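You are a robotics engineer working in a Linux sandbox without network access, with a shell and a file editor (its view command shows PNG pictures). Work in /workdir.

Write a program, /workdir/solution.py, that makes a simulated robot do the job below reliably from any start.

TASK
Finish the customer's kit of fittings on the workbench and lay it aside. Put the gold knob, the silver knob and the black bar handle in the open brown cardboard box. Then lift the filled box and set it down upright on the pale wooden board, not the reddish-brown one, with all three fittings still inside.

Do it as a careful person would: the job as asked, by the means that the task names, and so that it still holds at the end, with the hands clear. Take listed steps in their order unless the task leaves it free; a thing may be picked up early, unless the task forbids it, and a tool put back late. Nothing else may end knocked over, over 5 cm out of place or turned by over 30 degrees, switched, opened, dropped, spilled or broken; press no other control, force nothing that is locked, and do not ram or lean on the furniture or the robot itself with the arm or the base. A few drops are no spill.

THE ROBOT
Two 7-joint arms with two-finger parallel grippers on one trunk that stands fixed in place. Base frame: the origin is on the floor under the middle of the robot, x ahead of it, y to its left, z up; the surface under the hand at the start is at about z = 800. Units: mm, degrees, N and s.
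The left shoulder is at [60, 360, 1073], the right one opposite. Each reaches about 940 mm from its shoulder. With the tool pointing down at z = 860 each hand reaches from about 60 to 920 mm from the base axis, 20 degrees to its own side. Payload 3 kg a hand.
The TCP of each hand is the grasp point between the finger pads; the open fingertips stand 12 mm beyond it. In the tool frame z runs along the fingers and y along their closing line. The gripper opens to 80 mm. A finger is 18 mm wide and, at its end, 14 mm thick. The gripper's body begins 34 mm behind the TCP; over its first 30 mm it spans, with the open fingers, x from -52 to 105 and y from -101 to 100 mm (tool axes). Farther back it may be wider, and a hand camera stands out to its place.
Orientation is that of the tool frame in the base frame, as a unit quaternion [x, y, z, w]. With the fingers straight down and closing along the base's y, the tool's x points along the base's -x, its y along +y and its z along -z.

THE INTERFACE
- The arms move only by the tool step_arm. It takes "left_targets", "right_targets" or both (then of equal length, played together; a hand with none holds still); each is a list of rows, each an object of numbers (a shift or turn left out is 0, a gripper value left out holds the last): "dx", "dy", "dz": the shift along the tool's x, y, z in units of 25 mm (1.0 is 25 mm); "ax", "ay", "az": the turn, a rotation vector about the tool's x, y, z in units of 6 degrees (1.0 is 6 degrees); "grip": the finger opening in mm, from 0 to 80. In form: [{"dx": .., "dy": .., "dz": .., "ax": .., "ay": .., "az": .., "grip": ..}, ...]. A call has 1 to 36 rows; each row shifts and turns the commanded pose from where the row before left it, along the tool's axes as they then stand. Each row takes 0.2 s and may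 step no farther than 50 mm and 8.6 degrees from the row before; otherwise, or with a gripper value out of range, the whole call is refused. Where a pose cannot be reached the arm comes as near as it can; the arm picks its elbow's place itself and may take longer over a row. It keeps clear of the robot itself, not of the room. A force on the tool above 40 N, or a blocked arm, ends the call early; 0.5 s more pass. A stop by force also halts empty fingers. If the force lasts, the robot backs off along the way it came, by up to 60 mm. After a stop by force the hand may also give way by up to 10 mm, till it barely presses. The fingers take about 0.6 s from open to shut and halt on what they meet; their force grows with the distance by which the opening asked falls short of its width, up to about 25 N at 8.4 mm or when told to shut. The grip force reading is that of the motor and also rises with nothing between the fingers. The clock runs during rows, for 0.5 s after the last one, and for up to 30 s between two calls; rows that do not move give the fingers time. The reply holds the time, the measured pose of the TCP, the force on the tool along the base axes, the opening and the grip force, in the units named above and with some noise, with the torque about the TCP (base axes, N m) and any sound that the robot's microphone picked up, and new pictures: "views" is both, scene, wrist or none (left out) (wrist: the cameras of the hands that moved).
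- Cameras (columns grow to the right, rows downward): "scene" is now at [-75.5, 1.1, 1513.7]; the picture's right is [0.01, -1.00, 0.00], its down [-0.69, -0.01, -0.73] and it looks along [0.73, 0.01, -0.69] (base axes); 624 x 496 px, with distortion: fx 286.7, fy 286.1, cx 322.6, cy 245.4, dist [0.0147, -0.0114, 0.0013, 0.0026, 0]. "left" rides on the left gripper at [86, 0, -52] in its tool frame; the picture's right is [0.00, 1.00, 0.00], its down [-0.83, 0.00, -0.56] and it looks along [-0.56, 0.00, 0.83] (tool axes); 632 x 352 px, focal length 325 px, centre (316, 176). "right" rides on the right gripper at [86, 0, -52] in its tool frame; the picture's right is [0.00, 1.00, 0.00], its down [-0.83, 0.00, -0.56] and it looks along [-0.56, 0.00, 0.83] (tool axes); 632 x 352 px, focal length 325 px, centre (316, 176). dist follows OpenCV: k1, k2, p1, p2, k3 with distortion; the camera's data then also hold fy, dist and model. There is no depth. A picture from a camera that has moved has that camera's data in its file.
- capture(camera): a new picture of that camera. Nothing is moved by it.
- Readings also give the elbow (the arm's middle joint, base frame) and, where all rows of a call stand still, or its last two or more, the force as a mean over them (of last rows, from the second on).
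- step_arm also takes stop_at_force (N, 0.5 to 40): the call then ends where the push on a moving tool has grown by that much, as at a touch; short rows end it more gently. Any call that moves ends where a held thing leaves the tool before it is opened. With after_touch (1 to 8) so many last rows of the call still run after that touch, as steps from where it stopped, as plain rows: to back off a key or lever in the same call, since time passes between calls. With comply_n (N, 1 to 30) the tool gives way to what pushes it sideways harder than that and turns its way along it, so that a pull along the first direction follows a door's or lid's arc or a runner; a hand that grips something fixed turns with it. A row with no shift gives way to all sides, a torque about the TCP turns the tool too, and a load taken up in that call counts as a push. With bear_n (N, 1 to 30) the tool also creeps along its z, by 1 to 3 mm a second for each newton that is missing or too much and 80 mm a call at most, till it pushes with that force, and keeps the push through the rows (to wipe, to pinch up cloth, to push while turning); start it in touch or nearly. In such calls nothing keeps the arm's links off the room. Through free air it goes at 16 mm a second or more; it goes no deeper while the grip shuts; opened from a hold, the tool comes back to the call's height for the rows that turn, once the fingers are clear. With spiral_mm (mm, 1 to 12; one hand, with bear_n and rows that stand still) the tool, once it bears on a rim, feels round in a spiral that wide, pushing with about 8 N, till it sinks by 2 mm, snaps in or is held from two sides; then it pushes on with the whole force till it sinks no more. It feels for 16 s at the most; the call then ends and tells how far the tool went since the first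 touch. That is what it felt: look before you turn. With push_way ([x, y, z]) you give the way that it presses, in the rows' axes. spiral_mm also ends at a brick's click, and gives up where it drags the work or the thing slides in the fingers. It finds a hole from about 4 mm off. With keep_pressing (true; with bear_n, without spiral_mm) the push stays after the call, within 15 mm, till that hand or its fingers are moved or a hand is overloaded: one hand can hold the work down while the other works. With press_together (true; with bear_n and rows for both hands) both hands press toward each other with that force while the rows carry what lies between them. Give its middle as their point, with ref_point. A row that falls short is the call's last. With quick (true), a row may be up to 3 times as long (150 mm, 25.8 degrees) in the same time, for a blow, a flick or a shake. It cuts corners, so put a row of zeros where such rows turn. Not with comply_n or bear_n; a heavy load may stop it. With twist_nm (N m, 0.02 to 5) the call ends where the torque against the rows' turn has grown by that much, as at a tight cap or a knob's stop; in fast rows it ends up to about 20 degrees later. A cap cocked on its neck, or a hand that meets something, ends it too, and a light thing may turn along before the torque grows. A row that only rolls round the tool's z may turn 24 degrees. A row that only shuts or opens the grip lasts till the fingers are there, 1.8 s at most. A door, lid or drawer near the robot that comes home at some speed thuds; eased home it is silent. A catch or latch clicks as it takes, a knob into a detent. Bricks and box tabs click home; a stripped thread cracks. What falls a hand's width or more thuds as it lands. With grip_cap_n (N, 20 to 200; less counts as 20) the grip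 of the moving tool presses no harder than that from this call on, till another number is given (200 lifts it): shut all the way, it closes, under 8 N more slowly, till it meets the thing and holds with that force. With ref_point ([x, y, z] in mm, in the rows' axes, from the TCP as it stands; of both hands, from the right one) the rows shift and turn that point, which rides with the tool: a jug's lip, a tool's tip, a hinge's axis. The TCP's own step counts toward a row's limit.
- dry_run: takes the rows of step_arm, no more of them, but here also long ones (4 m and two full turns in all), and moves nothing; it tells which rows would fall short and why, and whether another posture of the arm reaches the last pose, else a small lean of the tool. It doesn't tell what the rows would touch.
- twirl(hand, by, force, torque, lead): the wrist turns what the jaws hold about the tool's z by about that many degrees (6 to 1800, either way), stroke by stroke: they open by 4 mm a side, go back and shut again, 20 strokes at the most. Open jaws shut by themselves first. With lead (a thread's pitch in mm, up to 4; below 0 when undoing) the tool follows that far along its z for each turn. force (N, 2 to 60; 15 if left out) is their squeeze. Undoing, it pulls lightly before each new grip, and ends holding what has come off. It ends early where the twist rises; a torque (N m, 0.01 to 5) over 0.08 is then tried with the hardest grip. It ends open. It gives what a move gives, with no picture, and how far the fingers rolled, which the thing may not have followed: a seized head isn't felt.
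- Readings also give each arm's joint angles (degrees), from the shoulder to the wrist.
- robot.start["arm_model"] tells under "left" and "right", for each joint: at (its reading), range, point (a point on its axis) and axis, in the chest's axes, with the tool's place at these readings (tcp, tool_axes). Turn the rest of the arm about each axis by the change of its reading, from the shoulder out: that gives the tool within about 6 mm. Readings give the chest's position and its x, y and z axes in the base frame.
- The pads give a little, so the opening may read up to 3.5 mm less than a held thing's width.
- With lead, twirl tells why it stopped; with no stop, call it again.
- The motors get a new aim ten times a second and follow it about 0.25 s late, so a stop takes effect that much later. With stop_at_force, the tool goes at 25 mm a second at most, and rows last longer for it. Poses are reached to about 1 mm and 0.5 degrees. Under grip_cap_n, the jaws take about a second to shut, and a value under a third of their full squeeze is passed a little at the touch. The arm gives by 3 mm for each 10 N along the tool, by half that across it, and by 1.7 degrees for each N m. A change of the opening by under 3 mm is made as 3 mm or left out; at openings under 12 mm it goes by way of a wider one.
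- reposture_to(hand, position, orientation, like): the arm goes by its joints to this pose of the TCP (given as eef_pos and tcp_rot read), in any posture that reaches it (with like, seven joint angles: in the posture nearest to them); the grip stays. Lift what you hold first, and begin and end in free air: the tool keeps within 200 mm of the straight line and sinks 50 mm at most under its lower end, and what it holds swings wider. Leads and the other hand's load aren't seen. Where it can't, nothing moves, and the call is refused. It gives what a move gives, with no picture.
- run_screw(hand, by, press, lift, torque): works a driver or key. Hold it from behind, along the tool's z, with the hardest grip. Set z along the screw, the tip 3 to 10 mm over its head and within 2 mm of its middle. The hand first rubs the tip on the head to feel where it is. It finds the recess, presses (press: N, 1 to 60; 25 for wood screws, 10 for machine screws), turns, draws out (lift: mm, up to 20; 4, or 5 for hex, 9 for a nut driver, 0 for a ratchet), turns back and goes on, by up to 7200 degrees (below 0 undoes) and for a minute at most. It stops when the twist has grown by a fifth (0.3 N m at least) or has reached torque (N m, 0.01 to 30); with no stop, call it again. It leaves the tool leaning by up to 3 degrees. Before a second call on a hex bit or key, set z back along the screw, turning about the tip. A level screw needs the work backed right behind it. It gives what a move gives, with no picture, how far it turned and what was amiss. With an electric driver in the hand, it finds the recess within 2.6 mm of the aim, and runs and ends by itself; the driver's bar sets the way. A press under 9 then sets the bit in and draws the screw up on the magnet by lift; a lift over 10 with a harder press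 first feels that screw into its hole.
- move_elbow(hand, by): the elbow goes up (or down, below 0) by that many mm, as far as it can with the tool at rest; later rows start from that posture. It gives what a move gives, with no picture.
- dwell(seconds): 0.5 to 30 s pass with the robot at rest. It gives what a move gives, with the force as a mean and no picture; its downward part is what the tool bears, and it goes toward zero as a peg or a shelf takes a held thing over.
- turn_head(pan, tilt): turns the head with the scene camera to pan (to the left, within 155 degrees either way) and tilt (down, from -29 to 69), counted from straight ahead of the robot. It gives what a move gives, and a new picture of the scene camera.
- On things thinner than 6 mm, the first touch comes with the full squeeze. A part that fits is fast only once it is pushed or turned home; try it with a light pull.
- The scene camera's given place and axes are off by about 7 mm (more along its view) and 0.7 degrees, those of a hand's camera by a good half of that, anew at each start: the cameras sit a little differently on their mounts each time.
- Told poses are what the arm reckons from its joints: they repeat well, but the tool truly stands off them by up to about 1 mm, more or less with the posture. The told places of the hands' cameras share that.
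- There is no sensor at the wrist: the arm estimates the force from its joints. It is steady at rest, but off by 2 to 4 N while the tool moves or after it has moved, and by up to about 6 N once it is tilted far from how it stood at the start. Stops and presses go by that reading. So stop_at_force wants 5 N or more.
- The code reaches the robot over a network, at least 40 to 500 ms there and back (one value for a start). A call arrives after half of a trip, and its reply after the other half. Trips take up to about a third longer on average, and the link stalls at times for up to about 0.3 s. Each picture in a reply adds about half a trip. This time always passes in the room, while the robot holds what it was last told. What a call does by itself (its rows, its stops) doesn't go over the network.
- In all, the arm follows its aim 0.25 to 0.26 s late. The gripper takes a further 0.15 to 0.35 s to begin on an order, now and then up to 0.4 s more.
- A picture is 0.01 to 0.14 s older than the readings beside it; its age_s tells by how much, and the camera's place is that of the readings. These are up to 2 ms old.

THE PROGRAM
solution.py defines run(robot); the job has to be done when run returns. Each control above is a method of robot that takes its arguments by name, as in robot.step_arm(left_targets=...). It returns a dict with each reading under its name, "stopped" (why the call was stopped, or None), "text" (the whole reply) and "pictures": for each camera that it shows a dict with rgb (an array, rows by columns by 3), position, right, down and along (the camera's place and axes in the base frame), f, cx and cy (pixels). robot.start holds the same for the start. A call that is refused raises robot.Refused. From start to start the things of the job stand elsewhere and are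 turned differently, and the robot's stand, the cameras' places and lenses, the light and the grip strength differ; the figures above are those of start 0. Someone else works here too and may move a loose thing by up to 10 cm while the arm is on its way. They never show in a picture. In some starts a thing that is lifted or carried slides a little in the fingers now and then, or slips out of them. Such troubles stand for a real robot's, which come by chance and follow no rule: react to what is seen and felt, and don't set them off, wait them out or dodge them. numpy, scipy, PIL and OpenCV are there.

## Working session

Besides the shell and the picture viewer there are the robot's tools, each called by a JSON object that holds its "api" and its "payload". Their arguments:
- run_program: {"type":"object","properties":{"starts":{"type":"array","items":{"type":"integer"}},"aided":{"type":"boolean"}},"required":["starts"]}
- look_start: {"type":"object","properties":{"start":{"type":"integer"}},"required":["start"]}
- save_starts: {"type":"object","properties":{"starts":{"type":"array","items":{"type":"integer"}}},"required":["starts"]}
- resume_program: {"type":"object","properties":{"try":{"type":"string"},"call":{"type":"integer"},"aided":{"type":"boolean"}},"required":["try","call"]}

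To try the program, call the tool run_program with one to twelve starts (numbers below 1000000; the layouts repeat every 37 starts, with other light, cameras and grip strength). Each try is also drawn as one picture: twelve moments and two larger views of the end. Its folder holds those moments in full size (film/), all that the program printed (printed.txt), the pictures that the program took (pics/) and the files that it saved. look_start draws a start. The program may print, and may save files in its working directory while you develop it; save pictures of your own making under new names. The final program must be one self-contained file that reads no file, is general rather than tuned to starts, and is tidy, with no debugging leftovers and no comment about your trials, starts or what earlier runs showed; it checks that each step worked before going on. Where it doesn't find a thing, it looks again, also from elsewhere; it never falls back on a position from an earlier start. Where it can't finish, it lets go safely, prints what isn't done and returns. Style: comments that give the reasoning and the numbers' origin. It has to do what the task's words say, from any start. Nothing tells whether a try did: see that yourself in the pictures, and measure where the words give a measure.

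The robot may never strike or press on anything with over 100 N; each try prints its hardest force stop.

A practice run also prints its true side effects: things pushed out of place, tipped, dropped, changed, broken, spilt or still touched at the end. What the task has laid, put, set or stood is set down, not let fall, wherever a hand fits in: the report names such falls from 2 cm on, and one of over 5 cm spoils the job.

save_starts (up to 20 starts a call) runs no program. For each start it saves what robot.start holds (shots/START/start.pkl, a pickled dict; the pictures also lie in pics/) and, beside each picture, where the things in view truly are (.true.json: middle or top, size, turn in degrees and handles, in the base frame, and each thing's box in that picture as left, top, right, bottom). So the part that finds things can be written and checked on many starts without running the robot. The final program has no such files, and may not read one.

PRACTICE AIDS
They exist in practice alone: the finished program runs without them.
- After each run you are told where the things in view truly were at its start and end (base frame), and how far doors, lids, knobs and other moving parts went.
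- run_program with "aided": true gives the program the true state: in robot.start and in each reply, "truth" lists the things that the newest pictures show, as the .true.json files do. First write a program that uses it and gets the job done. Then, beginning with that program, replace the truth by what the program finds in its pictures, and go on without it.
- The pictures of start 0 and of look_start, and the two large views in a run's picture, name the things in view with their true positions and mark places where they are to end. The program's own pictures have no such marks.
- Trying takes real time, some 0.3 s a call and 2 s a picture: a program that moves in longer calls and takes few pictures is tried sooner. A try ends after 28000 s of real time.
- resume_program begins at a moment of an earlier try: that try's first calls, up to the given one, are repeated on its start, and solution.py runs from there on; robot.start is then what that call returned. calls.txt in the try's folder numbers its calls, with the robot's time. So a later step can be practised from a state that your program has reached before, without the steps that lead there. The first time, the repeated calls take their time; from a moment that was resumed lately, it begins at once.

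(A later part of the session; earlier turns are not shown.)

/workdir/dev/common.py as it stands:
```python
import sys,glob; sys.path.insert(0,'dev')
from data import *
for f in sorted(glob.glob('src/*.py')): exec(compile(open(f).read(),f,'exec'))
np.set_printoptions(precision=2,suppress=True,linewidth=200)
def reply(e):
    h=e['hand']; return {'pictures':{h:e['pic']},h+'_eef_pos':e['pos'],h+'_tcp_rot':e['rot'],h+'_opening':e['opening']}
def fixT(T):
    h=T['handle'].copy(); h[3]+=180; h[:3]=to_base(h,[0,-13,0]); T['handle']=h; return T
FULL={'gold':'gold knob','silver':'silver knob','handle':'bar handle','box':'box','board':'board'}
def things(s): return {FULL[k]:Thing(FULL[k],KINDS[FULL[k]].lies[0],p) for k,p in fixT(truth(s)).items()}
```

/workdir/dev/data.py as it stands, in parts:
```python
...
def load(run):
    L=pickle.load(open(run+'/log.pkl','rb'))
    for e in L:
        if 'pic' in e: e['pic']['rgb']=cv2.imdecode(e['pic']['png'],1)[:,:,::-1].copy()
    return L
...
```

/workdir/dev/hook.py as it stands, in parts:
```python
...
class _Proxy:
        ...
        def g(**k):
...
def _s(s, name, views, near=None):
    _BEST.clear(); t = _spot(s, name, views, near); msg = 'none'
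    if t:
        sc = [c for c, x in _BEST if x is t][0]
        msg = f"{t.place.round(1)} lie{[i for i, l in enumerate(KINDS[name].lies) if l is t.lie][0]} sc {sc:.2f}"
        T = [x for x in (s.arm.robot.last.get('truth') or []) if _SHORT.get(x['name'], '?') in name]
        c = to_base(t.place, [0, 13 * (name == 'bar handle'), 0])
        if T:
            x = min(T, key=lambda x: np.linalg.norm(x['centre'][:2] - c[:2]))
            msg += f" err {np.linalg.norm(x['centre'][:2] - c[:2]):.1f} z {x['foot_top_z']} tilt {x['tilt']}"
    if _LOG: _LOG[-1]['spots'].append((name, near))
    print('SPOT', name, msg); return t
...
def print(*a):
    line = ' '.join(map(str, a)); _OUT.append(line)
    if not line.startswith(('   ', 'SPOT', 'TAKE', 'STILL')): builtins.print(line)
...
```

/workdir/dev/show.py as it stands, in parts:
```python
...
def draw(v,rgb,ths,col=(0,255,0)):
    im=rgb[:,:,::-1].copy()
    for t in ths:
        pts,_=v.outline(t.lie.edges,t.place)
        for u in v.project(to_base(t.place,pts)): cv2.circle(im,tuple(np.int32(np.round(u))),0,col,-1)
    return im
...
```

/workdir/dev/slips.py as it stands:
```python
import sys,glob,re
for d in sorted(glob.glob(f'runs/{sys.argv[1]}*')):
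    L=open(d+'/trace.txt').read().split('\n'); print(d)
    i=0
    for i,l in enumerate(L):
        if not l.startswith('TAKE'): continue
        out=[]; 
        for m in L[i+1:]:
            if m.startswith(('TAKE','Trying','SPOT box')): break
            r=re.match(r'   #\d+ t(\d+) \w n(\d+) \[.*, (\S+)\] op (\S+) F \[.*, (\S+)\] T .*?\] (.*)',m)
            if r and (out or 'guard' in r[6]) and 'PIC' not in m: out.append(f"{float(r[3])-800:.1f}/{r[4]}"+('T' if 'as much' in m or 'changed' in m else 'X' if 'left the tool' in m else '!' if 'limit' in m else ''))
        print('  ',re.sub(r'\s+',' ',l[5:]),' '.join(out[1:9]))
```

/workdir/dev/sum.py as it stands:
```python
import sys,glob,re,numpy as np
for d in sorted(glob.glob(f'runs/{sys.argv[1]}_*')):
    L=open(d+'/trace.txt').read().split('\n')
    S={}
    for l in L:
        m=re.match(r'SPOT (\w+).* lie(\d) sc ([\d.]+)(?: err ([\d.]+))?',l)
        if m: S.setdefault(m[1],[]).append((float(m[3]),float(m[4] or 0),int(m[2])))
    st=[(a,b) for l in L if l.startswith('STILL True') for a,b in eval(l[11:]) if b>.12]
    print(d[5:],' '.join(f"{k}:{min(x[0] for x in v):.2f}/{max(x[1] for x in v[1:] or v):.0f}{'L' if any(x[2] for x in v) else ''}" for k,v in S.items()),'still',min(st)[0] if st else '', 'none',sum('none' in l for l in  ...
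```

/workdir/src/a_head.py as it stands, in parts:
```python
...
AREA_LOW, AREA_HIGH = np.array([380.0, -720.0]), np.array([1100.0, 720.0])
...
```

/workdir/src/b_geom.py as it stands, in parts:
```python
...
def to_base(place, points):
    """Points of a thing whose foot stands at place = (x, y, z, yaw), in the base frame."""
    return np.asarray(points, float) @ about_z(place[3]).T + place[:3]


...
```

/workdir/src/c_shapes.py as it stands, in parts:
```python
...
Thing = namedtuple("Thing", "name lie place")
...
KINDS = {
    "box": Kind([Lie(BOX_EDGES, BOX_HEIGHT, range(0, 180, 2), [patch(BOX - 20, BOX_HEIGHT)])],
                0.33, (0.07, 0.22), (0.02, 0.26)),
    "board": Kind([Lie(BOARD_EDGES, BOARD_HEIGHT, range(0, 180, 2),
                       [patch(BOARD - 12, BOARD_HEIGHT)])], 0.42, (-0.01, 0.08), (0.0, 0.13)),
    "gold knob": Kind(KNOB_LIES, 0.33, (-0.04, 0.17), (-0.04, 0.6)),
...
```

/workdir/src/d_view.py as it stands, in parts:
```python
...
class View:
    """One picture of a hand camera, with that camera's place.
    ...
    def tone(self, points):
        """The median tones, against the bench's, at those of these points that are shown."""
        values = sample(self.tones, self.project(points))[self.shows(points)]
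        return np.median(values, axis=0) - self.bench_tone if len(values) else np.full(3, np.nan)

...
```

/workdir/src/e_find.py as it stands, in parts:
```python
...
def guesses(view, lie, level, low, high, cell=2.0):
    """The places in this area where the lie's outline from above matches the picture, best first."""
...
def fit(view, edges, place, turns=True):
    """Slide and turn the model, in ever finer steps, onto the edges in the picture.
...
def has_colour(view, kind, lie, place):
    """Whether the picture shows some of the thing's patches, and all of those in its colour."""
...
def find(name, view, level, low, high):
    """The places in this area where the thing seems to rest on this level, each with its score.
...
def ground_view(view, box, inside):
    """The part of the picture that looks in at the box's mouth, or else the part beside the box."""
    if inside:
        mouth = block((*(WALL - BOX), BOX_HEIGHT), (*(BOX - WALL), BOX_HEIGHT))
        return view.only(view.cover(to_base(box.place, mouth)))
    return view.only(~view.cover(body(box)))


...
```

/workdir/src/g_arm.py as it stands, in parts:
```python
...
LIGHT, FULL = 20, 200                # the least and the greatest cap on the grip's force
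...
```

{"api": "run_program", "payload": {"starts": [10,3,9,14,19,21,22,26], "aided": true}}

```text
start 10: the program ran to its end; ended at 344 s after 143 calls; force stops 0; side effects: none; picture: runs/017_start10/film.png
truly, at the start (base frame, mm): cabinet knob middle [602.0, 410.0, 813.0], turned -29.0 degrees; open order box middle [783.0, -108.0, 840.0], turned 89.0 degrees; bar handle middle [731.0, 303.0, 806.0], turned 94.0 degrees; cabinet knob middle [614.0, -146.0, 813.0], turned 165.0 degrees; pale shelf blank middle [663.0, -369.0, 806.0], turned 165.0 degrees; small wax tin middle [840.0, 310.0, 812.0], turned 0.0 degrees
truly, at the end (base frame, mm): cabinet knob middle [682.0, -364.0, 829.0], turned -171.0 degrees; open order box middle [661.0, -368.0, 852.0], turned -15.0 degrees; bar handle middle [625.0, -355.0, 822.0], turned -105.0 degrees; cabinet knob middle [671.0, -401.0, 829.0], turned 64.0 degrees; pale shelf blank middle [663.0, -369.0, 806.0], turned 165.0 degrees; cotton rag middle [736.0, 465.0, 815.0], its own corners [[670.0, 389.0, 805.0], [645.0, 449.0, 801.0], [818.0, 488.0, 802.0], [822.0, 404.0, 801.0]], 30% lying open
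Shifting the box, to get the bar handle into it.
Done: the filled box stands on the pale board.

start 3: the program ran to its end; ended at 313 s after 153 calls; force stops 0; side effects: none; picture: runs/017_start3/film.png
truly, at the start (base frame, mm): cabinet knob middle [769.0, 181.0, 813.0], turned 176.0 degrees; open order box middle [660.0, 40.0, 840.0], turned -180.0 degrees; bar handle middle [576.0, 236.0, 806.0], turned 69.0 degrees; cabinet knob middle [513.0, -255.0, 813.0], turned -142.0 degrees; pale shelf blank middle [708.0, -344.0, 806.0], turned -102.0 degrees; small wax tin middle [790.0, 260.0, 812.0], turned 0.0 degrees; cotton rag middle [686.0, 415.0, 815.0], its own corners [[620.0, 339.0, 805.0], [595.0, 399.0, 801.0], [768.0, 438.0, 802.0], [772.0, 354.0, 801.0]], 30% lying open
truly, at the end (base frame, mm): cabinet knob middle [733.0, -365.0, 829.0], turned -107.0 degrees; open order box middle [705.0, -342.0, 852.0], turned -102.0 degrees; bar handle middle [725.0, -308.0, 822.0], turned 158.0 degrees; cabinet knob middle [670.0, -356.0, 829.0], turned 11.0 degrees; pale shelf blank middle [708.0, -344.0, 806.0], turned -102.0 degrees; cotton rag middle [686.0, 415.0, 815.0], its own corners [[620.0, 339.0, 805.0], [595.0, 399.0, 801.0], [768.0, 438.0, 802.0], [772.0, 354.0, 801.0]], 30% lying open
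Shifting the box, to get the gold knob into it.
Done: the filled box stands on the pale board.

start 9: the program ran to its end; ended at 381 s after 183 calls; force stops 0; side effects: none; picture: runs/017_start9/film.png
truly, at the start (base frame, mm): cabinet knob middle [659.0, 124.0, 813.0], turned 84.0 degrees; open order box middle [622.0, -82.0, 840.0], turned 103.0 degrees; bar handle middle [608.0, 190.0, 806.0], turned 90.0 degrees; cabinet knob middle [505.0, -291.0, 813.0], turned -151.0 degrees; pale shelf blank middle [700.0, -466.0, 806.0], turned -95.0 degrees; small wax tin middle [740.0, 210.0, 812.0], turned 0.0 degrees; steel parts tray middle [850.0, 20.0, 811.0], turned -180.0 degrees; try square middle [890.0, 247.0, 808.0], turned 100.0 degrees; cotton rag middle [636.0, 365.0, 815.0], its own corners [[570.0, 289.0, 805.0], [545.0, 349.0, 801.0], [718.0, 388.0, 802.0], [722.0, 304.0, 801.0]], 30% lying open
truly, at the end (base frame, mm): cabinet knob middle [728.0, -451.0, 829.0], turned 139.0 degrees; open order box middle [698.0, -468.0, 852.0], turned 85.0 degrees; bar handle middle [695.0, -506.0, 822.0], turned -25.0 degrees; cabinet knob middle [668.0, -445.0, 829.0], turned 30.0 degrees; pale shelf blank middle [700.0, -466.0, 806.0], turned -95.0 degrees; cotton rag middle [636.0, 365.0, 815.0], its own corners [[570.0, 289.0, 805.0], [545.0, 349.0, 801.0], [718.0, 388.0, 802.0], [722.0, 304.0, 801.0]], 30% lying open
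Shifting the box, to get the gold knob into it.
Trying again: the right hand lost what it held
Trying again: the right hand lost what it held
Trying again: the right hand lost what it held
Done: the filled box stands on the pale board.

start 14: the program ran to its end; ended at 347 s after 169 calls; force stops 0; side effects: none; picture: runs/017_start14/film.png
truly, at the start (base frame, mm): cabinet knob middle [583.0, 189.0, 813.0], turned 127.0 degrees; open order box middle [660.0, 40.0, 840.0], turned -180.0 degrees; bar handle middle [658.0, 240.0, 806.0], turned 90.0 degrees; cabinet knob middle [512.0, -388.0, 813.0], turned 91.0 degrees; pale shelf blank middle [853.0, -355.0, 806.0], turned 37.0 degrees; small wax tin middle [790.0, 260.0, 812.0], turned 0.0 degrees; cotton rag middle [686.0, 415.0, 815.0], its own corners [[620.0, 339.0, 805.0], [595.0, 399.0, 801.0], [768.0, 438.0, 802.0], [772.0, 354.0, 801.0]], 30% lying open; steel parts tray middle [900.0, 70.0, 811.0], turned -180.0 degrees; try square middle [940.0, 296.0, 808.0], turned 100.0 degrees
truly, at the end (base frame, mm): open order box middle [855.0, -355.0, 852.0], turned -143.0 degrees; bar handle middle [874.0, -341.0, 822.0], turned 124.0 degrees; cabinet knob middle [872.0, -406.0, 829.0], turned 45.0 degrees; cotton rag middle [686.0, 415.0, 815.0], its own corners [[620.0, 339.0, 805.0], [595.0, 399.0, 801.0], [768.0, 438.0, 802.0], [772.0, 354.0, 801.0]], 30% lying open
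Trying again: the right hand lost what it held
Trying again: no hand can carry the box to its place
Giving up: the board is nowhere to be seen
Not done: the box doesn't stand on the pale board

start 19: the program ran to its end; ended at 268 s after 121 calls; force stops 1, the hardest at 40 N; side effects: none; picture: runs/017_start19/film.png
truly, at the start (base frame, mm): cabinet knob middle [627.0, 223.0, 813.0], turned -83.0 degrees; open order box middle [610.0, -10.0, 840.0], turned -180.0 degrees; bar handle middle [477.0, 366.0, 806.0], turned 66.0 degrees; cabinet knob middle [623.0, -165.0, 813.0], turned -104.0 degrees; pale shelf blank middle [686.0, -436.0, 806.0], turned 164.0 degrees; cotton rag middle [636.0, 365.0, 815.0], its own corners [[570.0, 289.0, 805.0], [545.0, 349.0, 801.0], [718.0, 388.0, 802.0], [722.0, 304.0, 801.0]], 30% lying open; small wax tin middle [740.0, 210.0, 812.0], turned 0.0 degrees
truly, at the end (base frame, mm): cabinet knob middle [656.0, -462.0, 829.0], turned -104.0 degrees; open order box middle [684.0, -438.0, 852.0], turned 164.0 degrees; bar handle middle [710.0, -459.0, 822.0], turned 54.0 degrees; cabinet knob middle [674.0, -397.0, 829.0], turned -119.0 degrees; cotton rag middle [636.0, 365.0, 815.0], its own corners [[570.0, 289.0, 805.0], [545.0, 349.0, 801.0], [718.0, 388.0, 802.0], [722.0, 304.0, 801.0]], 30% lying open
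Done: the filled box stands on the pale board.

start 21: the program ran to its end; ended at 243 s after 112 calls; force stops 1, the hardest at 40 N; side effects: none; picture: runs/017_start21/film.png
truly, at the start (base frame, mm): cabinet knob middle [526.0, 259.0, 813.0], turned 151.0 degrees; open order box middle [660.0, 40.0, 840.0], turned -180.0 degrees; bar handle middle [631.0, 250.0, 806.0], turned -64.0 degrees; cabinet knob middle [647.0, -98.0, 813.0], turned -8.0 degrees; pale shelf blank middle [577.0, -388.0, 806.0], turned -166.0 degrees; cotton rag middle [686.0, 415.0, 815.0], its own corners [[620.0, 339.0, 805.0], [595.0, 399.0, 801.0], [768.0, 438.0, 802.0], [772.0, 354.0, 801.0]], 30% lying open; small wax tin middle [790.0, 260.0, 812.0], turned 0.0 degrees
truly, at the end (base frame, mm): cabinet knob middle [563.0, -422.0, 829.0], turned 120.0 degrees; open order box middle [576.0, -388.0, 852.0], turned -166.0 degrees; bar handle middle [586.0, -390.0, 822.0], turned -86.0 degrees; cabinet knob middle [548.0, -351.0, 829.0], turned 16.0 degrees; cotton rag middle [686.0, 415.0, 815.0], its own corners [[620.0, 339.0, 805.0], [595.0, 399.0, 801.0], [768.0, 438.0, 802.0], [772.0, 354.0, 801.0]], 30% lying open
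Done: the filled box stands on the pale board.

start 22: the program ran to its end; ended at 405 s after 181 calls; force stops 0; side effects: none; picture: runs/017_start22/film.png
truly, at the start (base frame, mm): cabinet knob middle [617.0, 174.0, 813.0], turned -164.0 degrees; open order box middle [710.0, 40.0, 840.0], turned -180.0 degrees; bar handle middle [653.0, 302.0, 806.0], turned -180.0 degrees; cabinet knob middle [579.0, -198.0, 813.0], turned 153.0 degrees; pale shelf blank middle [738.0, -306.0, 806.0], turned -57.0 degrees; cotton rag middle [736.0, 415.0, 815.0], its own corners [[670.0, 339.0, 805.0], [645.0, 399.0, 801.0], [818.0, 438.0, 802.0], [822.0, 354.0, 801.0]], 30% lying open; small wax tin middle [840.0, 260.0, 812.0], turned 0.0 degrees
truly, at the end (base frame, mm): cabinet knob middle [701.0, -306.0, 829.0], turned 141.0 degrees; open order box middle [737.0, -305.0, 852.0], turned 123.0 degrees; bar handle middle [758.0, -337.0, 822.0], turned 15.0 degrees; cabinet knob middle [757.0, -267.0, 829.0], turned 178.0 degrees; pale shelf blank middle [738.0, -306.0, 806.0], turned -57.0 degrees; cotton rag middle [736.0, 415.0, 815.0], its own corners [[670.0, 339.0, 805.0], [645.0, 399.0, 801.0], [818.0, 438.0, 802.0], [822.0, 354.0, 801.0]], 30% lying open
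Shifting the box, to get the gold knob into it.
Trying again: the right hand lost what it held
Trying again: the right hand lost what it held
Done: the filled box stands on the pale board.

start 26: the program ran to its end; ended at 278 s after 127 calls; force stops 0; side effects: none; picture: runs/017_start26/film.png
truly, at the start (base frame, mm): cabinet knob middle [593.0, 178.0, 813.0], turned -92.0 degrees; open order box middle [645.0, 32.0, 840.0], turned -3.0 degrees; bar handle middle [708.0, 240.0, 806.0], turned 90.0 degrees; cabinet knob middle [588.0, -290.0, 813.0], turned -110.0 degrees; pale shelf blank middle [749.0, -372.0, 806.0], turned -2.0 degrees; cotton rag middle [736.0, 415.0, 815.0], its own corners [[670.0, 339.0, 805.0], [645.0, 399.0, 801.0], [818.0, 438.0, 802.0], [822.0, 354.0, 801.0]], 30% lying open; small wax tin middle [840.0, 260.0, 812.0], turned 0.0 degrees
truly, at the end (base frame, mm): cabinet knob middle [718.0, -350.0, 829.0], turned 132.0 degrees; open order box middle [747.0, -372.0, 852.0], turned -2.0 degrees; bar handle middle [781.0, -374.0, 822.0], turned 78.0 degrees; cabinet knob middle [729.0, -413.0, 829.0], turned -39.0 degrees; cotton rag middle [736.0, 415.0, 815.0], its own corners [[670.0, 339.0, 805.0], [645.0, 399.0, 801.0], [818.0, 438.0, 802.0], [822.0, 354.0, 801.0]], 30% lying open
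Done: the filled box stands on the pale board.
```

```bash
cd /workdir; python3 dev/sum.py 017; python3 dev/slips.py 017 | cut -c1-190; grep -h -B3 -A3 "limit" runs/017_start19/trace.txt runs/017_start21/trace.txt | cut -c1-210
```

```text
017_start10 box:0.49/3 board:0.79/0 gold:0.48/1 silver:0.44/1 bar:0.50/3 still 0.58 none 0 dry 0 | gol20 sir-10 bor0 bal0 bor0
017_start14 box:0.46/4 board:0.43/313 gold:0.52/2 silver:0.46/1 bar:0.43/2 still 0.51 none 0 dry 0 | gol20 sir20 sir20 bal10 bor0
017_start19 box:0.52/3 board:0.65/3 gold:0.41/3 silver:0.43/3 bar:0.45/4 still 0.53 none 1 dry 0 | gol0 sir-10 bal20 bor0
017_start21 box:0.49/2 board:0.76/1 gold:0.47/2 silver:0.44/1 bar:0.45/2 still 0.54 none 0 dry 0 | gol0 sil20 bal20 bor0
017_start22 box:0.50/2 board:0.69/1 gold:0.43/2 silver:0.40/2 bar:0.50/2 still 0.53 none 0 dry 0 | bol0 gol0 sir0 sir0 bal20 bor0 bor0
017_start26 box:0.51/2 board:0.71/0 gold:0.43/2 silver:0.48/1 bar:0.48/2 still 0.52 none 2 dry 0 | gol20 sir20 bal10 bor0
017_start3 box:0.45/4 board:0.67/3 gold:0.34/4 silver:0.44/4 bar:0.40/2 still 0.52 none 0 dry 9 | bor0 gol0 sir0 bal20 bor0
017_start9 box:0.50/4 board:0.62/2 gold:0.48/2 silver:0.44/1 bar:0.52/3 still 0.54 none 0 dry 0 | bor0 gol0 sir0 sir0 sir0 bal20 bor0
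runs/017_start10
   gold knob left [ 3.8 2.2 14.4 210. 20. ] 14.3/46.1T 15.9/28.4 26.5/28.4 26.4/28.4 128.4/28.4 33.6/28.4 19.6/28.4T 19.5/45.7
   silver knob right [ 6.5 1.8 13.4 15. -10. ] 13.7/46.1T 14.0/29.2 25.9/29.2 25.9/29.2 130.2/29.2 32.8/29.2 18.1/29.2T 18.2/46.1
   box right [ 6. 97.8 51. 0. 0. ] 50.7/40.0 50.7/4.0 62.2/4.0 108.8/4.0 108.5/4.0 91.4/4.0 55.2/4.0 51.0/4.0T
   bar handle left [30. 0. 12. 0. 0.] 12.0/24.5T 12.0/9.4 23.9/9.4 130.4/9.4 30.6/9.4 16.1/9.4T 16.1/24.5 129.9/24.5
   box right [ 1.8 97.8 51. 0. 0. ] 50.6/40.0 50.7/4.0 63.2/4.0 107.8/4.0 109.4/4.0 108.8/4.0 102.8/4.0 66.5/4.0
runs/017_start14
   gold knob left [-1.1 -4.2 14.4 75. 20. ] 14.1/45.9T 14.2/29.6 25.9/29.6 25.8/29.6 129.9/28.6 35.1/28.6 20.3/28.6T 20.3/45.6
   silver knob right [-4.2 -1.1 14.4 15. 20. ] 15.0/45.9T 15.0/29.2 26.8/29.2 26.7/29.2 84.0/15.3X
   silver knob right [ 3.8 -2.2 14.4 150. 20. ] 15.0/46.2T 15.0/28.9 26.9/28.9 26.8/28.9 131.0/26.9 37.6/26.9 22.9/26.9T 23.0/45.9
   bar handle left [16.3 0. 13.4 0. 10. ] 13.5/24.8T 13.5/9.5 25.3/9.2 130.2/9.2 32.5/9.2 20.1/9.2T 20.1/25.2 129.1/25.2
   box right [-5. 97.8 51. 0. 0. ] 50.5/39.8 50.6/4.1 62.8/4.1 108.7/4.1 107.4/4.1 103.2/4.1 67.1/4.1 62.7/4.1T
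runs/017_start19
   gold knob left [ 0. 0. 12. 270. 0.] 12.1/46.1T 12.3/29.3 24.3/29.3 24.3/29.3 128.6/29.3 30.5/29.0 16.4/29.0T 16.3/46.1
   silver knob right [ 0. 6.8 13.4 90. -10. ] 13.4/46.1T 13.4/29.9 25.6/29.9 25.6/29.9 130.1/29.9 32.2/29.9 17.4/29.9T 17.4/46.1
   bar handle left [-12. 0. 14.4 0. 20. ] 14.6/25.2! 14.6/9.3 26.7/9.3 130.2/9.3 33.0/9.3 18.3/9.3T 18.2/25.5 130.3/25.5
   box right [-4.1 97.8 51. 0. 0. ] 50.6/40.0 50.6/4.1 62.1/4.1 108.9/4.1 110.3/4.1 103.4/4.1 67.3/4.1 62.8/4.1T
runs/017_start21
   gold knob left [ 0. 0. 12. 315. 0.] 12.8/46.1T 12.7/30.2 24.8/30.2 24.8/30.2 129.6/30.2 29.6/30.2 16.9/30.2T 16.8/46.4
   silver knob left [ 0. 4.4 14.4 270. 20. ] 15.2/46.4T 15.3/29.5 26.4/29.5 26.5/29.5 130.0/29.5 32.7/29.5 19.1/29.5! 19.1/45.4
   bar handle left [ 12. 0. 14.4 180. 20. ] 15.0/24.5T 15.0/9.7 26.8/9.7 129.2/9.7 33.6/9.7 19.4/9.7T 19.4/24.5 129.5/24.5
   box right [ -3.4 -97.8 51. 0. 0. ] 50.7/40.0 50.6/4.0 62.9/4.0 109.5/4.0 108.5/4.0 102.0/4.0 66.8/4.0 62.9/4.0T
runs/017_start22
   box left [ 0. 97.8 51. 0. 0. ] 50.8/40.0 50.9/4.0 62.5/4.0 108.7/4.0 109.2/4.0 91.1/4.0 55.0/4.0 51.0/4.0T
   gold knob left [ 0. 0. 12. 270. 0.] 12.4/46.0T 12.3/29.1 24.0/29.1 24.0/29.1 130.4/29.1 30.5/29.1 16.3/29.1T 16.3/46.2
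   silver knob right [ 0. 0. 12. 90. 0.] 12.4/46.0T 12.3/30.0 24.0/30.0 24.0/30.0 130.5/25.2X
   silver knob right [ 0. 0. 12. 30. 0.] 12.2/45.6T 12.1/29.1 24.1/29.1 24.1/29.1 129.9/29.1 29.9/29.1 16.2/29.1T 16.2/46.2
   bar handle left [ 3. 0. 14.4 0. 20. ] 14.4/25.2T 14.4/9.5 26.3/9.5 129.8/9.3 34.2/8.9 26.4/8.9T 26.4/24.9 129.9/24.9
   box right [ -2.8 -97.8 51. 0. 0. ] 50.3/40.1 50.6/4.0 61.7/4.0 110.0/3.2 109.1/0.0X
   box right [ -2.8 -97.8 51. 0. 0. ] 51.8/40.0 51.8/4.0 64.0/4.0 108.6/4.0 109.0/4.0 103.1/4.0 66.9/4.0 64.1/4.0T
runs/017_start26
   gold knob left [-1.1 -4.2 14.4 75. 20. ] 15.1/46.0T 15.1/29.9 26.9/29.8 26.9/29.8 130.8/29.8 32.2/29.8 19.1/29.8T 19.1/45.8
   silver knob right [-4.2 -1.1 14.4 15. 20. ] 14.2/46.0T 14.5/29.7 26.6/29.7 26.3/29.7 128.8/28.8 32.6/28.7 19.8/28.7T 19.8/45.6
   bar handle left [16.3 0. 13.4 0. 10. ] 14.4/24.8T 14.4/9.5 26.5/9.5 130.0/9.5 32.2/9.5 20.3/9.5T 20.3/25.5 130.2/25.5
   box right [ 4.2 97.8 51. 180. 0. ] 51.6/39.7 51.1/4.0 63.3/4.0 108.7/4.0 108.2/4.0 103.0/4.0 67.3/4.0 63.5/4.0T
runs/017_start3
   box right [ 0. -97.8 51. 0. 0. ] 51.3/40.0 51.4/4.1 63.3/4.1 109.0/4.1 108.7/4.1 92.0/4.1 55.4/4.1 51.3/4.1T
   gold knob left [ 0. 0. 12. 270. 0.] 12.2/46.3 12.2/30.4 20.8/30.4 24.0/30.4 24.0/30.4 130.1/30.4 29.9/30.4 16.2/30.2T
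   silver knob right [ 0. 0. 12. 15. 0.] 12.6/46.1T 12.6/30.2 24.1/30.2 24.1/30.2 131.1/30.2 30.1/30.2 16.5/30.2T 16.5/46.2
   bar handle left [-12. 0. 14.4 0. 20. ] 14.7/25.3T 14.8/9.7 26.5/9.7 128.5/9.7 33.3/9.7 18.5/9.7T 18.6/24.5 129.6/24.6
   box right [-2.5 97.8 51. 0. 0. ] 52.3/40.2 51.3/4.1 63.8/4.1 108.4/4.1 107.3/4.1 109.5/4.1 102.8/4.1 66.8/4.1
runs/017_start9
   box right [ 0. 97.8 51. 0. 0. ] 50.9/40.0 51.0/4.1 63.2/4.1 108.8/4.1 108.5/4.1 92.7/0.0X
   gold knob left [ 0. 0. 12. 300. 0.] 12.5/46.1T 12.5/29.2 24.4/29.2 24.4/29.2 130.8/29.2 29.7/29.2 16.5/29.2T 16.5/46.2
   silver knob right [ 0. 0. 12. 180. 0.] 12.5/46.1T 12.6/29.6 23.9/29.6 23.9/29.6 101.1/23.3X
   silver knob right [ 0. 0. 12. 90. 0.] 12.1/46.1T 12.4/29.2 24.1/29.2 24.0/29.2 88.0/16.3X
   silver knob right [ 0. 0. 12. 15. 0.] 12.2/46.1T 12.1/29.2 23.9/29.2 23.9/29.2 129.4/29.2 32.0/29.2 16.2/29.2T 16.2/46.2
   bar handle left [ 3. 0. 14.4 0. 20. ] 14.9/25.3T 14.9/9.4 26.3/9.4 128.9/8.8 33.3/8.8 27.3/8.8T 27.3/24.8 130.1/24.8
   box right [ 2.7 -97.8 51. 0. 0. ] 50.9/40.3 51.2/4.1 63.4/4.1 109.0/4.1 107.5/4.1 102.7/4.1 66.8/4.1 63.2/4.1T
STILL True [[0.0, 0.0], [0.0, 0.0]]
SPOT bar handle [464.9 372.2 800.  246. ] lie0 sc 0.49 err 1.0 z [800.0, 812.0] tilt 0
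   #19 t169 l n22 [468.3, 383.2, 820.4] op 25.2 F [-0.7, -1.4, -1.1] T [0.24, -0.12, 0.18] guard   
   #19 t172 l n11 [468.9, 382.7, 814.6] op 25.2 F [0.1, -2.2, -1.7] T [0.31, -0.06, 0.12] guard stopped in row 9 (left hand): the force on the tool passed its limit at 40 N (the readings are from after the   
   #19 t173 l n4 [468.9, 382.6, 814.6] op 9.3 F [0.1, -2.0, -1.8] T [0.34, -0.07, 0.13]    
   #19 t175 l n6 [469.7, 383.3, 826.7] op 9.3 F [0.9, -1.3, -3.9] T [0.24, -0.05, 0.16]    
   #19 t182 l n30 [632.4, -7.5, 930.2] op 9.3 F [-1.4, -2.0, -2.1] T [0.18, -0.22, 0.11]    
--
   #12 t110 l n1 [642.7, 87.1, 930.0] op 29.5 F [-0.7, -0.6, -1.3] T [0.08, -0.28, 0.02]    PIC
STILL True [[0.67, 0.63], [0.92, 0.35]]
   #13 t115 l n20 [642.9, 86.4, 832.7] op 29.5 F [-0.4, 1.1, 0.1] T [-0.2, 0.08, 0.23] guard   
   #13 t119 l n20 [642.7, 86.4, 819.1] op 29.5 F [-0.8, 0.9, 1.1] T [0.0, -0.01, 0.18] guard stopped in row 17 (left hand): the force on the tool passed its limit at 40 N (the readings are from after the  
   #13 t121 l n4 [642.8, 86.4, 819.1] op 45.4 F [-0.6, 0.9, 0.9] T [0.01, 0.0, 0.18]    
   #13 t123 l n7 [642.8, 86.3, 930.2] op 45.4 F [0.5, 0.2, -0.7] T [-0.09, 0.04, 0.14]    
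   #13 t125 l n6 [662.8, 37.9, 1056.3] op 45.4 F [-0.9, 0.1, 0.2] T [0.0, 0.11, 0.06]    
```

```bash
cd /workdir && awk '/TAKE box/{f=1} f' runs/017_start14/trace.txt | cut -c1-170 | head -60
```

```text
TAKE box right [-5.  97.8 51.   0.   0. ]
   #24 t241 r n21 [653.5, 138.0, 928.5] op 45.9 F [-0.9, -1.9, -0.9] T [0.35, -0.07, -0.03]    
   #24 t242 r n3 [655.7, 138.7, 930.3] op 45.9 F [0.1, -2.7, -0.4] T [0.33, 0.04, 0.11]    
   #24 t244 r n4 [655.6, 138.8, 930.3] op 39.8 F [0.0, -2.8, -0.5] T [0.34, 0.04, 0.11]    
   #24 t244 r n1 [655.6, 138.8, 930.3] op 39.8 F [0.0, -2.8, -0.4] T [0.34, 0.04, 0.11]    PIC
STILL True [[0.9, 0.46], [0.0, 0.0]]
   #25 t248 r n15 [656.0, 138.9, 857.4] op 39.8 F [0.8, -0.8, 1.1] T [0.2, 0.13, 0.08] guard   
   #25 t250 r n8 [655.7, 138.9, 850.5] op 39.8 F [0.4, -0.4, 0.8] T [0.18, 0.09, -0.09] guard   
   #25 t252 r n4 [655.7, 139.0, 850.6] op 4.1 F [0.4, -0.2, 0.9] T [0.23, 0.16, -0.06]    
   #25 t254 r n6 [656.3, 139.6, 862.8] op 4.1 F [-0.4, -0.8, -2.2] T [0.52, 0.03, -0.05]    
   #25 t256 r n8 [655.3, 138.3, 908.7] op 4.1 F [-1.6, 0.1, -3.9] T [0.43, 0.0, -0.11]    
   #25 t263 r n33 [790.8, -280.7, 907.4] op 4.1 F [0.9, -0.8, -4.0] T [0.41, 0.35, -0.07]    
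   #25 t264 r n1 [791.8, -278.9, 903.2] op 4.1 F [0.8, -0.4, -3.8] T [0.37, 0.41, -0.02] guard   
   #25 t271 r n36 [791.8, -279.9, 867.1] op 4.1 F [0.5, -0.2, -3.5] T [0.41, 0.3, 0.02] guard   
   #25 t274 r n23 [790.9, -278.9, 862.7] op 4.1 F [0.1, -0.1, -2.7] T [-0.04, 0.22, -0.04] guard stopped in row 10 (right hand): the force on the tool changed by as much 
   #25 t276 r n4 [792.0, -279.4, 862.7] op 40.1 F [-0.1, -0.7, -2.1] T [0.15, 0.06, -0.03]    
   #25 t277 r n5 [791.8, -279.6, 929.5] op 40.1 F [-0.4, 0.1, -1.3] T [0.09, 0.03, 0.05]    
   #25 t281 r n16 [852.6, -352.5, 1068.9] op 40.1 F [0.5, -2.2, -1.4] T [0.16, 0.07, 0.02]    
   #25 t282 r n1 [852.6, -352.4, 1068.7] op 40.1 F [0.6, -2.2, -1.4] T [0.16, 0.07, 0.01]    PIC
SPOT box [ 856.2 -354.9  812.    37.5] lie0 sc 0.55 err 1.2 z [812.0, 892.0] tilt 0
SPOT board [1095.8 -157.8  800.    84. ] lie0 sc 0.43 err 312.7 z [800.0, 812.0] tilt 0
Trying again: no hand can carry the box to its place
   #26 t286 r n4 [852.6, -352.4, 1068.8] op 40.1 F [0.6, -2.2, -1.4] T [0.16, 0.08, 0.02]    
   #26 t287 r n3 [855.0, -354.0, 1068.1] op 40.1 F [0.2, -2.1, -0.8] T [0.19, 0.14, 0.03]    
   #26 t288 r n1 [854.9, -354.0, 1068.2] op 40.1 F [0.1, -2.1, -0.9] T [0.19, 0.14, 0.04]    PIC
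SPOT box [ 859.2 -355.2  800.    37.6] lie0 sc 0.46 err 4.2 z [812.0, 892.0] tilt 0
   #27 t291 r n8 [802.8, -152.6, 1095.7] op 40.1 F [1.8, -3.0, -1.0] T [0.24, 0.25, 0.02]    
   #27 t292 r n1 [802.8, -153.1, 1095.7] op 40.1 F [1.7, -3.1, -1.1] T [0.25, 0.25, 0.02]    PIC
SPOT board none
   #28 t296 r n10 [803.0, -452.5, 1097.1] op 40.1 F [1.6, -2.0, 0.6] T [0.16, 0.21, -0.02]    
   #28 t296 r n1 [803.1, -452.3, 1097.2] op 40.1 F [1.6, -2.0, 0.7] T [0.17, 0.22, -0.01]    PIC
SPOT board none
   #29 t303 r n23 [429.7, -478.1, 1119.2] op 40.1 F [-0.3, -1.6, -2.6] T [0.27, 0.21, -0.05]    
   #29 t308 l n23 [803.2, 152.3, 1097.1] op 25.2 F [-2.7, 2.0, -0.1] T [-0.24, -0.44, -0.04]    
   #29 t309 l n1 [803.1, 152.4, 1097.2] op 25.2 F [-2.8, 2.2, -0.2] T [-0.25, -0.46, -0.03]    PIC
SPOT board none
   #30 t315 l n23 [430.8, 480.0, 1121.4] op 25.2 F [-1.8, -0.4, -0.1] T [0.06, -0.24, 0.18]    
   #30 t318 r n11 [565.5, -150.2, 1095.4] op 40.1 F [-1.1, -1.4, 0.0] T [0.12, -0.02, -0.06]    
   #30 t318 r n1 [565.4, -150.5, 1095.5] op 40.1 F [-1.2, -1.4, 0.0] T [0.12, -0.03, -0.07]    PIC
SPOT board none
   #31 t322 r n10 [565.6, -449.9, 1095.2] op 40.1 F [0.1, -1.3, -1.5] T [0.15, 0.15, -0.1]    
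   #31 t323 r n1 [565.7, -449.8, 1095.1] op 40.1 F [0.0, -1.3, -1.5] T [0.16, 0.15, -0.1]    PIC
SPOT board none
   #32 t326 r n6 [429.7, -479.5, 1120.4] op 40.1 F [0.5, 0.2, 0.3] T [0.09, 0.15, 0.0]    
   #32 t328 l n11 [566.4, 150.8, 1095.6] op 25.2 F [0.3, 1.1, 0.6] T [-0.19, -0.16, 0.03]    
   #32 t329 l n1 [566.3, 150.8, 1095.5] op 25.2 F [0.3, 1.2, 0.6] T [-0.2, -0.15, 0.04]    PIC
SPOT board none
   #33 t334 l n17 [801.3, 453.6, 1096.6] op 25.2 F [-2.5, 1.0, 0.5] T [-0.26, -0.59, 0.06]    
   #33 t335 l n1 [801.5, 453.4, 1096.4] op 25.2 F [-2.4, 1.0, 0.4] T [-0.25, -0.6, 0.05]    PIC
SPOT board none
   #34 t338 l n8 [570.7, 454.2, 1095.6] op 25.2 F [-1.6, 0.3, 0.5] T [0.06, -0.55, -0.01]    
   #34 t339 l n1 [571.0, 454.1, 1095.6] op 25.2 F [-1.5, 0.3, 0.4] T [0.06, -0.53, 0.0]    PIC
SPOT board none
Giving up: the board is nowhere to be seen
   #35 t342 l n4 [570.9, 454.1, 1095.6] op 40.5 F [-1.5, 0.3, 0.5] T [0.06, -0.55, 0.0]    
   #35 t343 l n4 [570.9, 454.1, 1095.6] op 40.5 F [-1.5, 0.4, 0.4] T [0.05, -0.53, 0.0]    
   #35 t347 l n17 [430.0, 480.4, 1120.7] op 40.5 F [-1.3, 1.2, -0.9] T [-0.12, -0.29, 0.15]    
Not done: the box doesn't stand on the pale board
```

```bash
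cd /workdir && grep -l "passed its limit" runs/*/trace.txt runs/*/printed.txt 2>/dev/null; grep -n -i "limit" runs/017_start19/calls.txt | cut -c1-400; sed -n 1,6p runs/017_start19/calls.txt | cut -c1-300; grep -h "limit" runs/00[3-9]*/printed.txt | cut -c1-260 | head; grep -c "as much as" runs/01[3-7]*/trace.txt | tr '\n' ' '
```

```text
runs/013_start10/trace.txt
runs/017_start19/trace.txt
runs/017_start21/trace.txt
runs/004_start0/printed.txt
runs/013_start10/printed.txt
1 1.4 s step_arm
2 3.0 s step_arm
3 3.9 s step_arm
4 6.0 s step_arm
5 8.0 s step_arm
6 8.8 s step_arm
t 5.4 right [520.5, -250.4, 812.7] [0.0, 1.0, 0.0, -0.001] F [-0.6, 0.3, -0.1] T [0.12, 0.0, -0.03] open 20.4 0.0 q [10.4, 17.4, 2.6, 142.0, -2.1, 20.8, 14.9] stop stopped in row 12 (right hand): the force on the tool passed its limit at 40 N (the readings are
stopped in row 12 (right hand): the force on the tool passed its limit at 40 N (the readings are from after the stop); the commanded pose is now the measured one
t 22.6 right [654.8, -76.9, 868.3] [0.708, -0.706, 0.0, 0.003] F [2.0, -0.9, -0.5] T [0.16, 0.18, 0.17] open 0.0 18.1 q [13.3, 34.3, 13.5, 101.7, -10.8, 45.5, -57.9] stop stopped in row 12 (right hand): the force on the tool passed its limit at 40 N (the readi
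t 60.7 left [627.6, 244.4, 842.2] [-0.094, 0.995, -0.034, 0.007] F [-2.4, -2.5, -0.8] T [0.23, -0.44, -0.02] open 29.6 0.1 q [11.4, 24.9, -0.3, 122.4, 7.1, 31.1, 15.9] stop stopped in row 11 (left hand): the force on the tool passed its limit at 57 N (the read
t 61.4 left [628.6, 247.0, 842.8] [-0.097, 0.995, -0.028, 0.008] F [-0.6, -2.7, 0.2] T [0.36, -0.25, -0.03] open 3.2 0.0 q [11.9, 24.9, -0.9, 122.2, 6.3, 31.3, 16.8] stop stopped in row 1 (left hand): the force on the tool passed its limit at 40 N (the reading
t 72.8 left [681.2, -6.3, 892.1] [0.706, 0.708, 0.001, -0.001] F [-0.6, -1.3, 2.0] T [0.15, -0.14, 0.08] open 30.0 0.1 q [18.1, 43.1, 16.1, 83.2, -13.4, 55.6, -52.2] stop stopped in row 4 (left hand): the force on the tool passed its limit at 40 N (the reading
runs/013_start10/trace.txt:18 runs/013_start11/trace.txt:8 runs/013_start13/trace.txt:9 runs/013_start16/trace.txt:10 runs/017_start10/trace.txt:8 runs/017_start14/trace.txt:8 runs/017_start19/trace.txt:6 runs/017_start21/trace.txt:6 runs/017_start22/trace.txt:9 runs/017_start26/trace.txt:7 runs/017_start3/trace.txt:7 runs/017_start9/trace.txt:9 
```

```bash
cd /workdir && cat dev/show.py; ls runs/017_start14/pics | head -5; ls runs/017_start14/pics | wc -l; grep -n "dry:" runs/017_start3/trace.txt | cut -c1-200 | head -3; grep -n "SPOT gold" runs/017_start3/trace.txt; grep -n -B8 "SPOT.*none" runs/017_start26/trace.txt runs/017_start19/trace.txt | grep -v "   #" | cut -c1-160
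```

```text
from common import *
def draw(v,rgb,ths,col=(0,255,0)):
    im=rgb[:,:,::-1].copy()
    for t in ths:
        pts,_=v.outline(t.lie.edges,t.place)
        for u in v.project(to_base(t.place,pts)): cv2.circle(im,tuple(np.int32(np.round(u))),0,col,-1)
    return im
if __name__=='__main__':
  ims=[]
  for run in sorted(glob.glob('runs/007_*')):
    L=load(run); T=things(num(run))
    for e in L[:2]:
        h=e['hand']; k='bar handle' if h=='left' else 'silver knob'
        M=true_mount([View(reply(e),h)]); B=View(reply(e),h,M).tone(patch((200,350),800,(750,250 if h=='left' else -300)))
        v=View(reply(e),h,M,B); w=v.only(~v.cover(body(T['box'])))
        F=find(k,w,800,AREA_LOW,AREA_HIGH)
        good=[t for s,t in F if np.linalg.norm(t.place[:2]-T[k].place[:2])<8]; bad=[t for s,t in F if np.linalg.norm(t.place[:2]-T[k].place[:2])>30]
        if not good or bad:
            print(num(run),k,len(good),len(bad),[w.tone(to_base(T[k].place,p)) for p in T[k].lie.patches],[[w.tone(to_base(t.place,p)) for p in t.lie.patches] for t in bad[:1]])
            ims.append(draw(w,e['pic']['rgb'],bad[:1],(0,0,255)))
  while len(ims)%2: ims.append(ims[0]*0)
  cv2.imwrite('dev/t.png',np.vstack([np.hstack(ims[i:i+2]) for i in range(0,len(ims),2)]))
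000_left.json
000_left.png
000_right.json
000_right.png
000_scene.json
76
24:   dry: left hand would fall short: row 2, 3, 4 (row 2: the arm is stretched; short by 7.0 mm and 43.0 degrees; another posture of the arm reaches the last po
25:   dry: left hand would fall short: row 2, 3, 4 (row 2: the arm is stretched; short by 7.0 mm and 43.0 degrees; another posture of the arm reaches the last po
26:   dry: left hand would fall short: row 2, 3, 4 (row 2: the arm is stretched; short by 7.0 mm and 43.0 degrees; another posture of the arm reaches the last po
13:SPOT gold knob [769.7 178.9 800.    0. ] lie0 sc 0.50 err 2.3 z [800.0, 826.0] tilt 0
22:SPOT gold knob [767.9 180.8 800.    0. ] lie0 sc 0.63 err 1.1 z [800.0, 826.0] tilt 0
61:SPOT gold knob [768.1 180.7 800.    0. ] lie0 sc 0.64 err 0.9 z [800.0, 826.0] tilt 0
68:SPOT gold knob [768.2 180.1 800.    0. ] lie0 sc 0.46 err 1.2 z [800.0, 826.0] tilt 0
85:SPOT gold knob [632.3 -32.5 804.5   0. ] lie0 sc 0.34 err 1.8 z [804.0, 830.0] tilt 0
174:SPOT gold knob [ 736.7 -365.1  816.5    0. ] lie0 sc 0.62 err 3.7 z [816.0, 842.0] tilt 0
runs/017_start26/trace.txt-74-SPOT box [644.6  31.8 800.  177.4] lie0 sc 0.54 err 0.4 z [800.0, 880.0] tilt 0
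runs/017_start26/trace.txt-75-SPOT silver knob [626.1  -8.7 804.5   0. ] lie0 sc 0.63 err 0.7 z [804.0, 830.0] tilt 0
runs/017_start26/trace.txt-78-SPOT box [644.8  31.7 800.  177.4] lie0 sc 0.56 err 0.3 z [800.0, 880.0] tilt 0
runs/017_start26/trace.txt:82:SPOT bar handle none
runs/017_start26/trace.txt-85-SPOT bar handle [694.  238.8 800.  270.4] lie0 sc 0.48 err 1.5 z [800.0, 812.0] tilt 0
runs/017_start26/trace.txt:88:SPOT bar handle none
--
runs/017_start26/trace.txt-143-SPOT box [ 748.  -372.7  812.   178.5] lie0 sc 0.51 err 1.2 z [812.0, 892.0] tilt 0
runs/017_start26/trace.txt:144:SPOT board none
--
runs/017_start19/trace.txt-74-SPOT box [608.7 -12.6 800.   -0.2] lie0 sc 0.57 err 2.9 z [800.0, 880.0] tilt 0
runs/017_start19/trace.txt-75-SPOT silver knob [587.8  24.5 804.5   0. ] lie0 sc 0.57 err 2.8 z [804.0, 830.0] tilt 0
runs/017_start19/trace.txt-78-SPOT box [608.7 -12.4 800.   -0.2] lie0 sc 0.57 err 2.8 z [800.0, 880.0] tilt 0
runs/017_start19/trace.txt:81:SPOT bar handle none
--
runs/017_start19/trace.txt-137-SPOT box [ 682.3 -439.9  812.   163.8] lie0 sc 0.54 err 2.5 z [812.0, 892.0] tilt 0
runs/017_start19/trace.txt:138:SPOT board none
```

```bash
cd /workdir && sed -n 10,16p runs/017_start26/trace.txt; sed -n 79,100p runs/017_start26/trace.txt | cut -c1-120; sed -n 79,92p runs/017_start19/trace.txt | cut -c1-120
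cat > dev/miss.py <<'E'
from show import *
# usage: miss.py run:index:name ...
ims=[]
for a in sys.argv[1:]:
    run,i,name=a.split(':'); name=FULL[name]; e=load('runs/'+run)[int(i)]
    v=View(reply(e),e['hand'],e['mount'],e['bench'])
    K={n:Thing(n,KINDS[n].lies[l],p) for n,(l,p) in e['known'].items()}
    tn={'box':'open order box','board':'pale shelf blank','bar handle':'bar handle'}.get(name,'cabinet knob')
    T=[t for t in e['truth'] if t['name']==tn]; im=e['pic']['rgb']; kind=KINDS[name]
    for t in T:
        p=np.array([*t['centre'][:2],t['foot_top_z'][0],t['yaw']],float)
        if name=='bar handle': p[3]+=180; p[:3]=to_base(p,[0,-13,0])
        lie=kind.lies[0]; w=ground_view(v,K['box'],p[2]>802) if name!='box' else v
        pl,m,sh=fit(w,lie.edges,p,len(lie.yaws)>1)
        print(a,p,pl,'tilt',t['tilt'],'match %.2f shown %.2f'%(m,sh),'colour',has_colour(w,kind,lie,pl),[w.tone(to_base(pl,q)) for q in lie.patches],'ground',[w.tone(to_base(pl,q)) for q in lie.ground])
        G=guesses(w,lie,p[2],p[:2]-125,p[:2]+125); print('  rank',[k for k,g in enumerate(G) if np.linalg.norm(g[:2]-p[:2])<6][:3],'coloured',[k for k,g in enumerate(G) if has_colour(w,kind,lie,g)][:8])
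    F=[t for s,t in find(name,v,800,AREA_LOW,AREA_HIGH)]
    ims.append(draw(v,im,F,(0,0,255)))
while len(ims)%2: ims.append(ims[0]*0)
cv2.imwrite('dev/t.png',np.vstack([np.hstack(ims[i:i+2]) for i in range(0,len(ims),2)]))
E
grep -n -B1 "SPOT bar handle none" runs/017_start26/trace.txt runs/017_start19/trace.txt | grep PIC | cut -c1-70
```

```text
   #3 t14 r n1 [560.4, -290.1, 1209.9] op 80.0 F [3.2, 0.1, 0.1] T [-0.07, 0.31, -0.07]    PIC
SPOT box [645.1  30.9 800.  177.7] lie0 sc 0.51 err 1.1 z [800.0, 880.0] tilt 0
SPOT board [ 752.4 -373.4  800.   178.4] lie0 sc 0.71 err 3.7 z [800.0, 812.0] tilt 0
SPOT gold knob [593.1 177.  800.    0. ] lie0 sc 0.60 err 1.0 z [800.0, 826.0] tilt 0
SPOT silver knob [ 588. -292.  800.    0.] lie0 sc 0.62 err 2.0 z [800.0, 826.0] tilt 0
SPOT bar handle [693.2 240.6 800.  270.6] lie0 sc 0.48 err 1.9 z [800.0, 812.0] tilt 0
   #4 t32 r n9 [429.9, -479.6, 1120.1] op 80.0 F [2.7, 0.0, -0.8] T [0.16, 0.38, 0.01]    
   #15 t144 r n19 [430.6, -480.5, 1121.0] op 45.6 F [3.5, 0.6, 0.4] T [0.08, 0.42, -0.02]    
   #15 t147 l n13 [711.5, 239.7, 956.2] op 45.8 F [0.1, -0.9, 0.7] T [0.02, -0.21, -0.09]    
   #15 t148 l n1 [711.4, 239.9, 956.3] op 45.8 F [0.1, -0.9, 0.7] T [0.03, -0.21, -0.1]    PIC
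SPOT bar handle none
   #16 t151 l n7 [689.4, 238.5, 1097.2] op 45.8 F [-0.8, -0.2, -0.2] T [0.1, -0.28, -0.03]    
   #16 t152 l n1 [689.5, 238.5, 1097.1] op 45.8 F [-0.6, -0.1, 0.1] T [0.09, -0.27, -0.02]    PIC
SPOT bar handle [694.  238.8 800.  270.4] lie0 sc 0.48 err 1.5 z [800.0, 812.0] tilt 0
   #17 t156 l n6 [711.3, 242.4, 956.0] op 45.8 F [0.9, -0.5, 1.0] T [0.04, -0.15, -0.19]    
   #17 t157 l n1 [711.2, 242.4, 956.1] op 45.8 F [0.8, -0.5, 0.8] T [0.04, -0.14, -0.19]    PIC
SPOT bar handle none
   #18 t164 l n24 [803.6, 152.2, 1096.5] op 45.8 F [-1.6, -1.2, 0.3] T [-0.02, 0.01, -0.15]    
   #18 t164 l n1 [803.6, 152.3, 1096.6] op 45.8 F [-1.6, -1.2, 0.2] T [-0.01, 0.0, -0.15]    PIC
SPOT bar handle [696.6 241.2 800.  270.5] lie0 sc 0.50 err 2.0 z [800.0, 812.0] tilt 0
   #19 t170 l n8 [679.1, 238.3, 956.0] op 45.8 F [-1.7, -1.7, -0.7] T [0.17, -0.01, 0.1]    
   #19 t170 l n1 [679.2, 238.1, 956.0] op 45.8 F [-1.9, -1.9, -0.7] T [0.18, -0.04, 0.11]    PIC
SPOT bar handle [696.7 240.7 800.  270.3] lie0 sc 0.59 err 1.9 z [800.0, 812.0] tilt 0
STILL True [[0.53, 0.33], [0.92, 0.01]]
TAKE bar handle left [16.3  0.  13.4  0.  10. ]
   #20 t176 l n14 [696.8, 224.3, 930.1] op 45.8 F [-3.0, -0.6, 2.2] T [-0.01, -0.22, -0.13]    
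   #20 t177 l n4 [696.7, 224.3, 930.1] op 24.8 F [-3.3, -0.6, 2.0] T [0.0, -0.25, -0.14]    
   #20 t178 l n1 [696.7, 224.3, 930.1] op 24.8 F [-3.2, -0.7, 2.2] T [0.01, -0.24, -0.13]    PIC
STILL True [[0.65, 0.28], [0.0, 0.0]]
   #15 t141 r n15 [474.3, -12.6, 956.6] op 46.1 F [4.0, -1.0, -1.8] T [0.14, 0.41, 0.19]    
   #15 t142 r n1 [474.3, -12.5, 956.6] op 46.1 F [4.0, -0.9, -1.8] T [0.15, 0.41, 0.19]    PIC
SPOT bar handle none
   #16 t145 r n6 [451.0, -12.7, 1096.7] op 46.1 F [2.2, 0.0, -1.1] T [-0.1, 0.33, 0.22]    
   #16 t146 r n1 [451.2, -12.7, 1096.6] op 46.1 F [2.3, -0.1, -1.0] T [-0.09, 0.33, 0.21]    PIC
SPOT bar handle [465.5 375.6 800.  245.5] lie0 sc 0.45 err 4.2 z [800.0, 812.0] tilt 0
   #17 t152 r n14 [431.0, -480.2, 1120.6] op 46.1 F [2.7, 0.5, -1.6] T [-0.15, 0.41, 0.22]    
   #17 t154 l n8 [482.7, 368.5, 956.4] op 46.1 F [1.1, -3.4, -2.5] T [0.33, 0.23, 0.06]    
   #17 t155 l n1 [482.5, 368.7, 956.5] op 46.1 F [1.0, -3.2, -2.3] T [0.31, 0.21, 0.07]    PIC
SPOT bar handle [463.1 371.7 800.  246.5] lie0 sc 0.45 err 2.1 z [800.0, 812.0] tilt 0
STILL True [[0.67, 0.01], [0.0, 0.0]]
TAKE bar handle left [-12.    0.   14.4   0.   20. ]
   #18 t161 l n16 [468.4, 382.6, 929.8] op 46.1 F [1.8, -0.6, -2.2] T [0.15, -0.04, 0.14]    
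   #18 t162 l n4 [468.4, 382.6, 929.8] op 25.2 F [1.8, -0.5, -2.1] T [0.14, -0.04, 0.14]    
runs/017_start26/trace.txt-81-   #15 t148 l n1 [711.4, 239.9, 956.3] o
runs/017_start26/trace.txt-87-   #17 t157 l n1 [711.2, 242.4, 956.1] o
runs/017_start19/trace.txt-80-   #15 t142 r n1 [474.3, -12.5, 956.6] o
```

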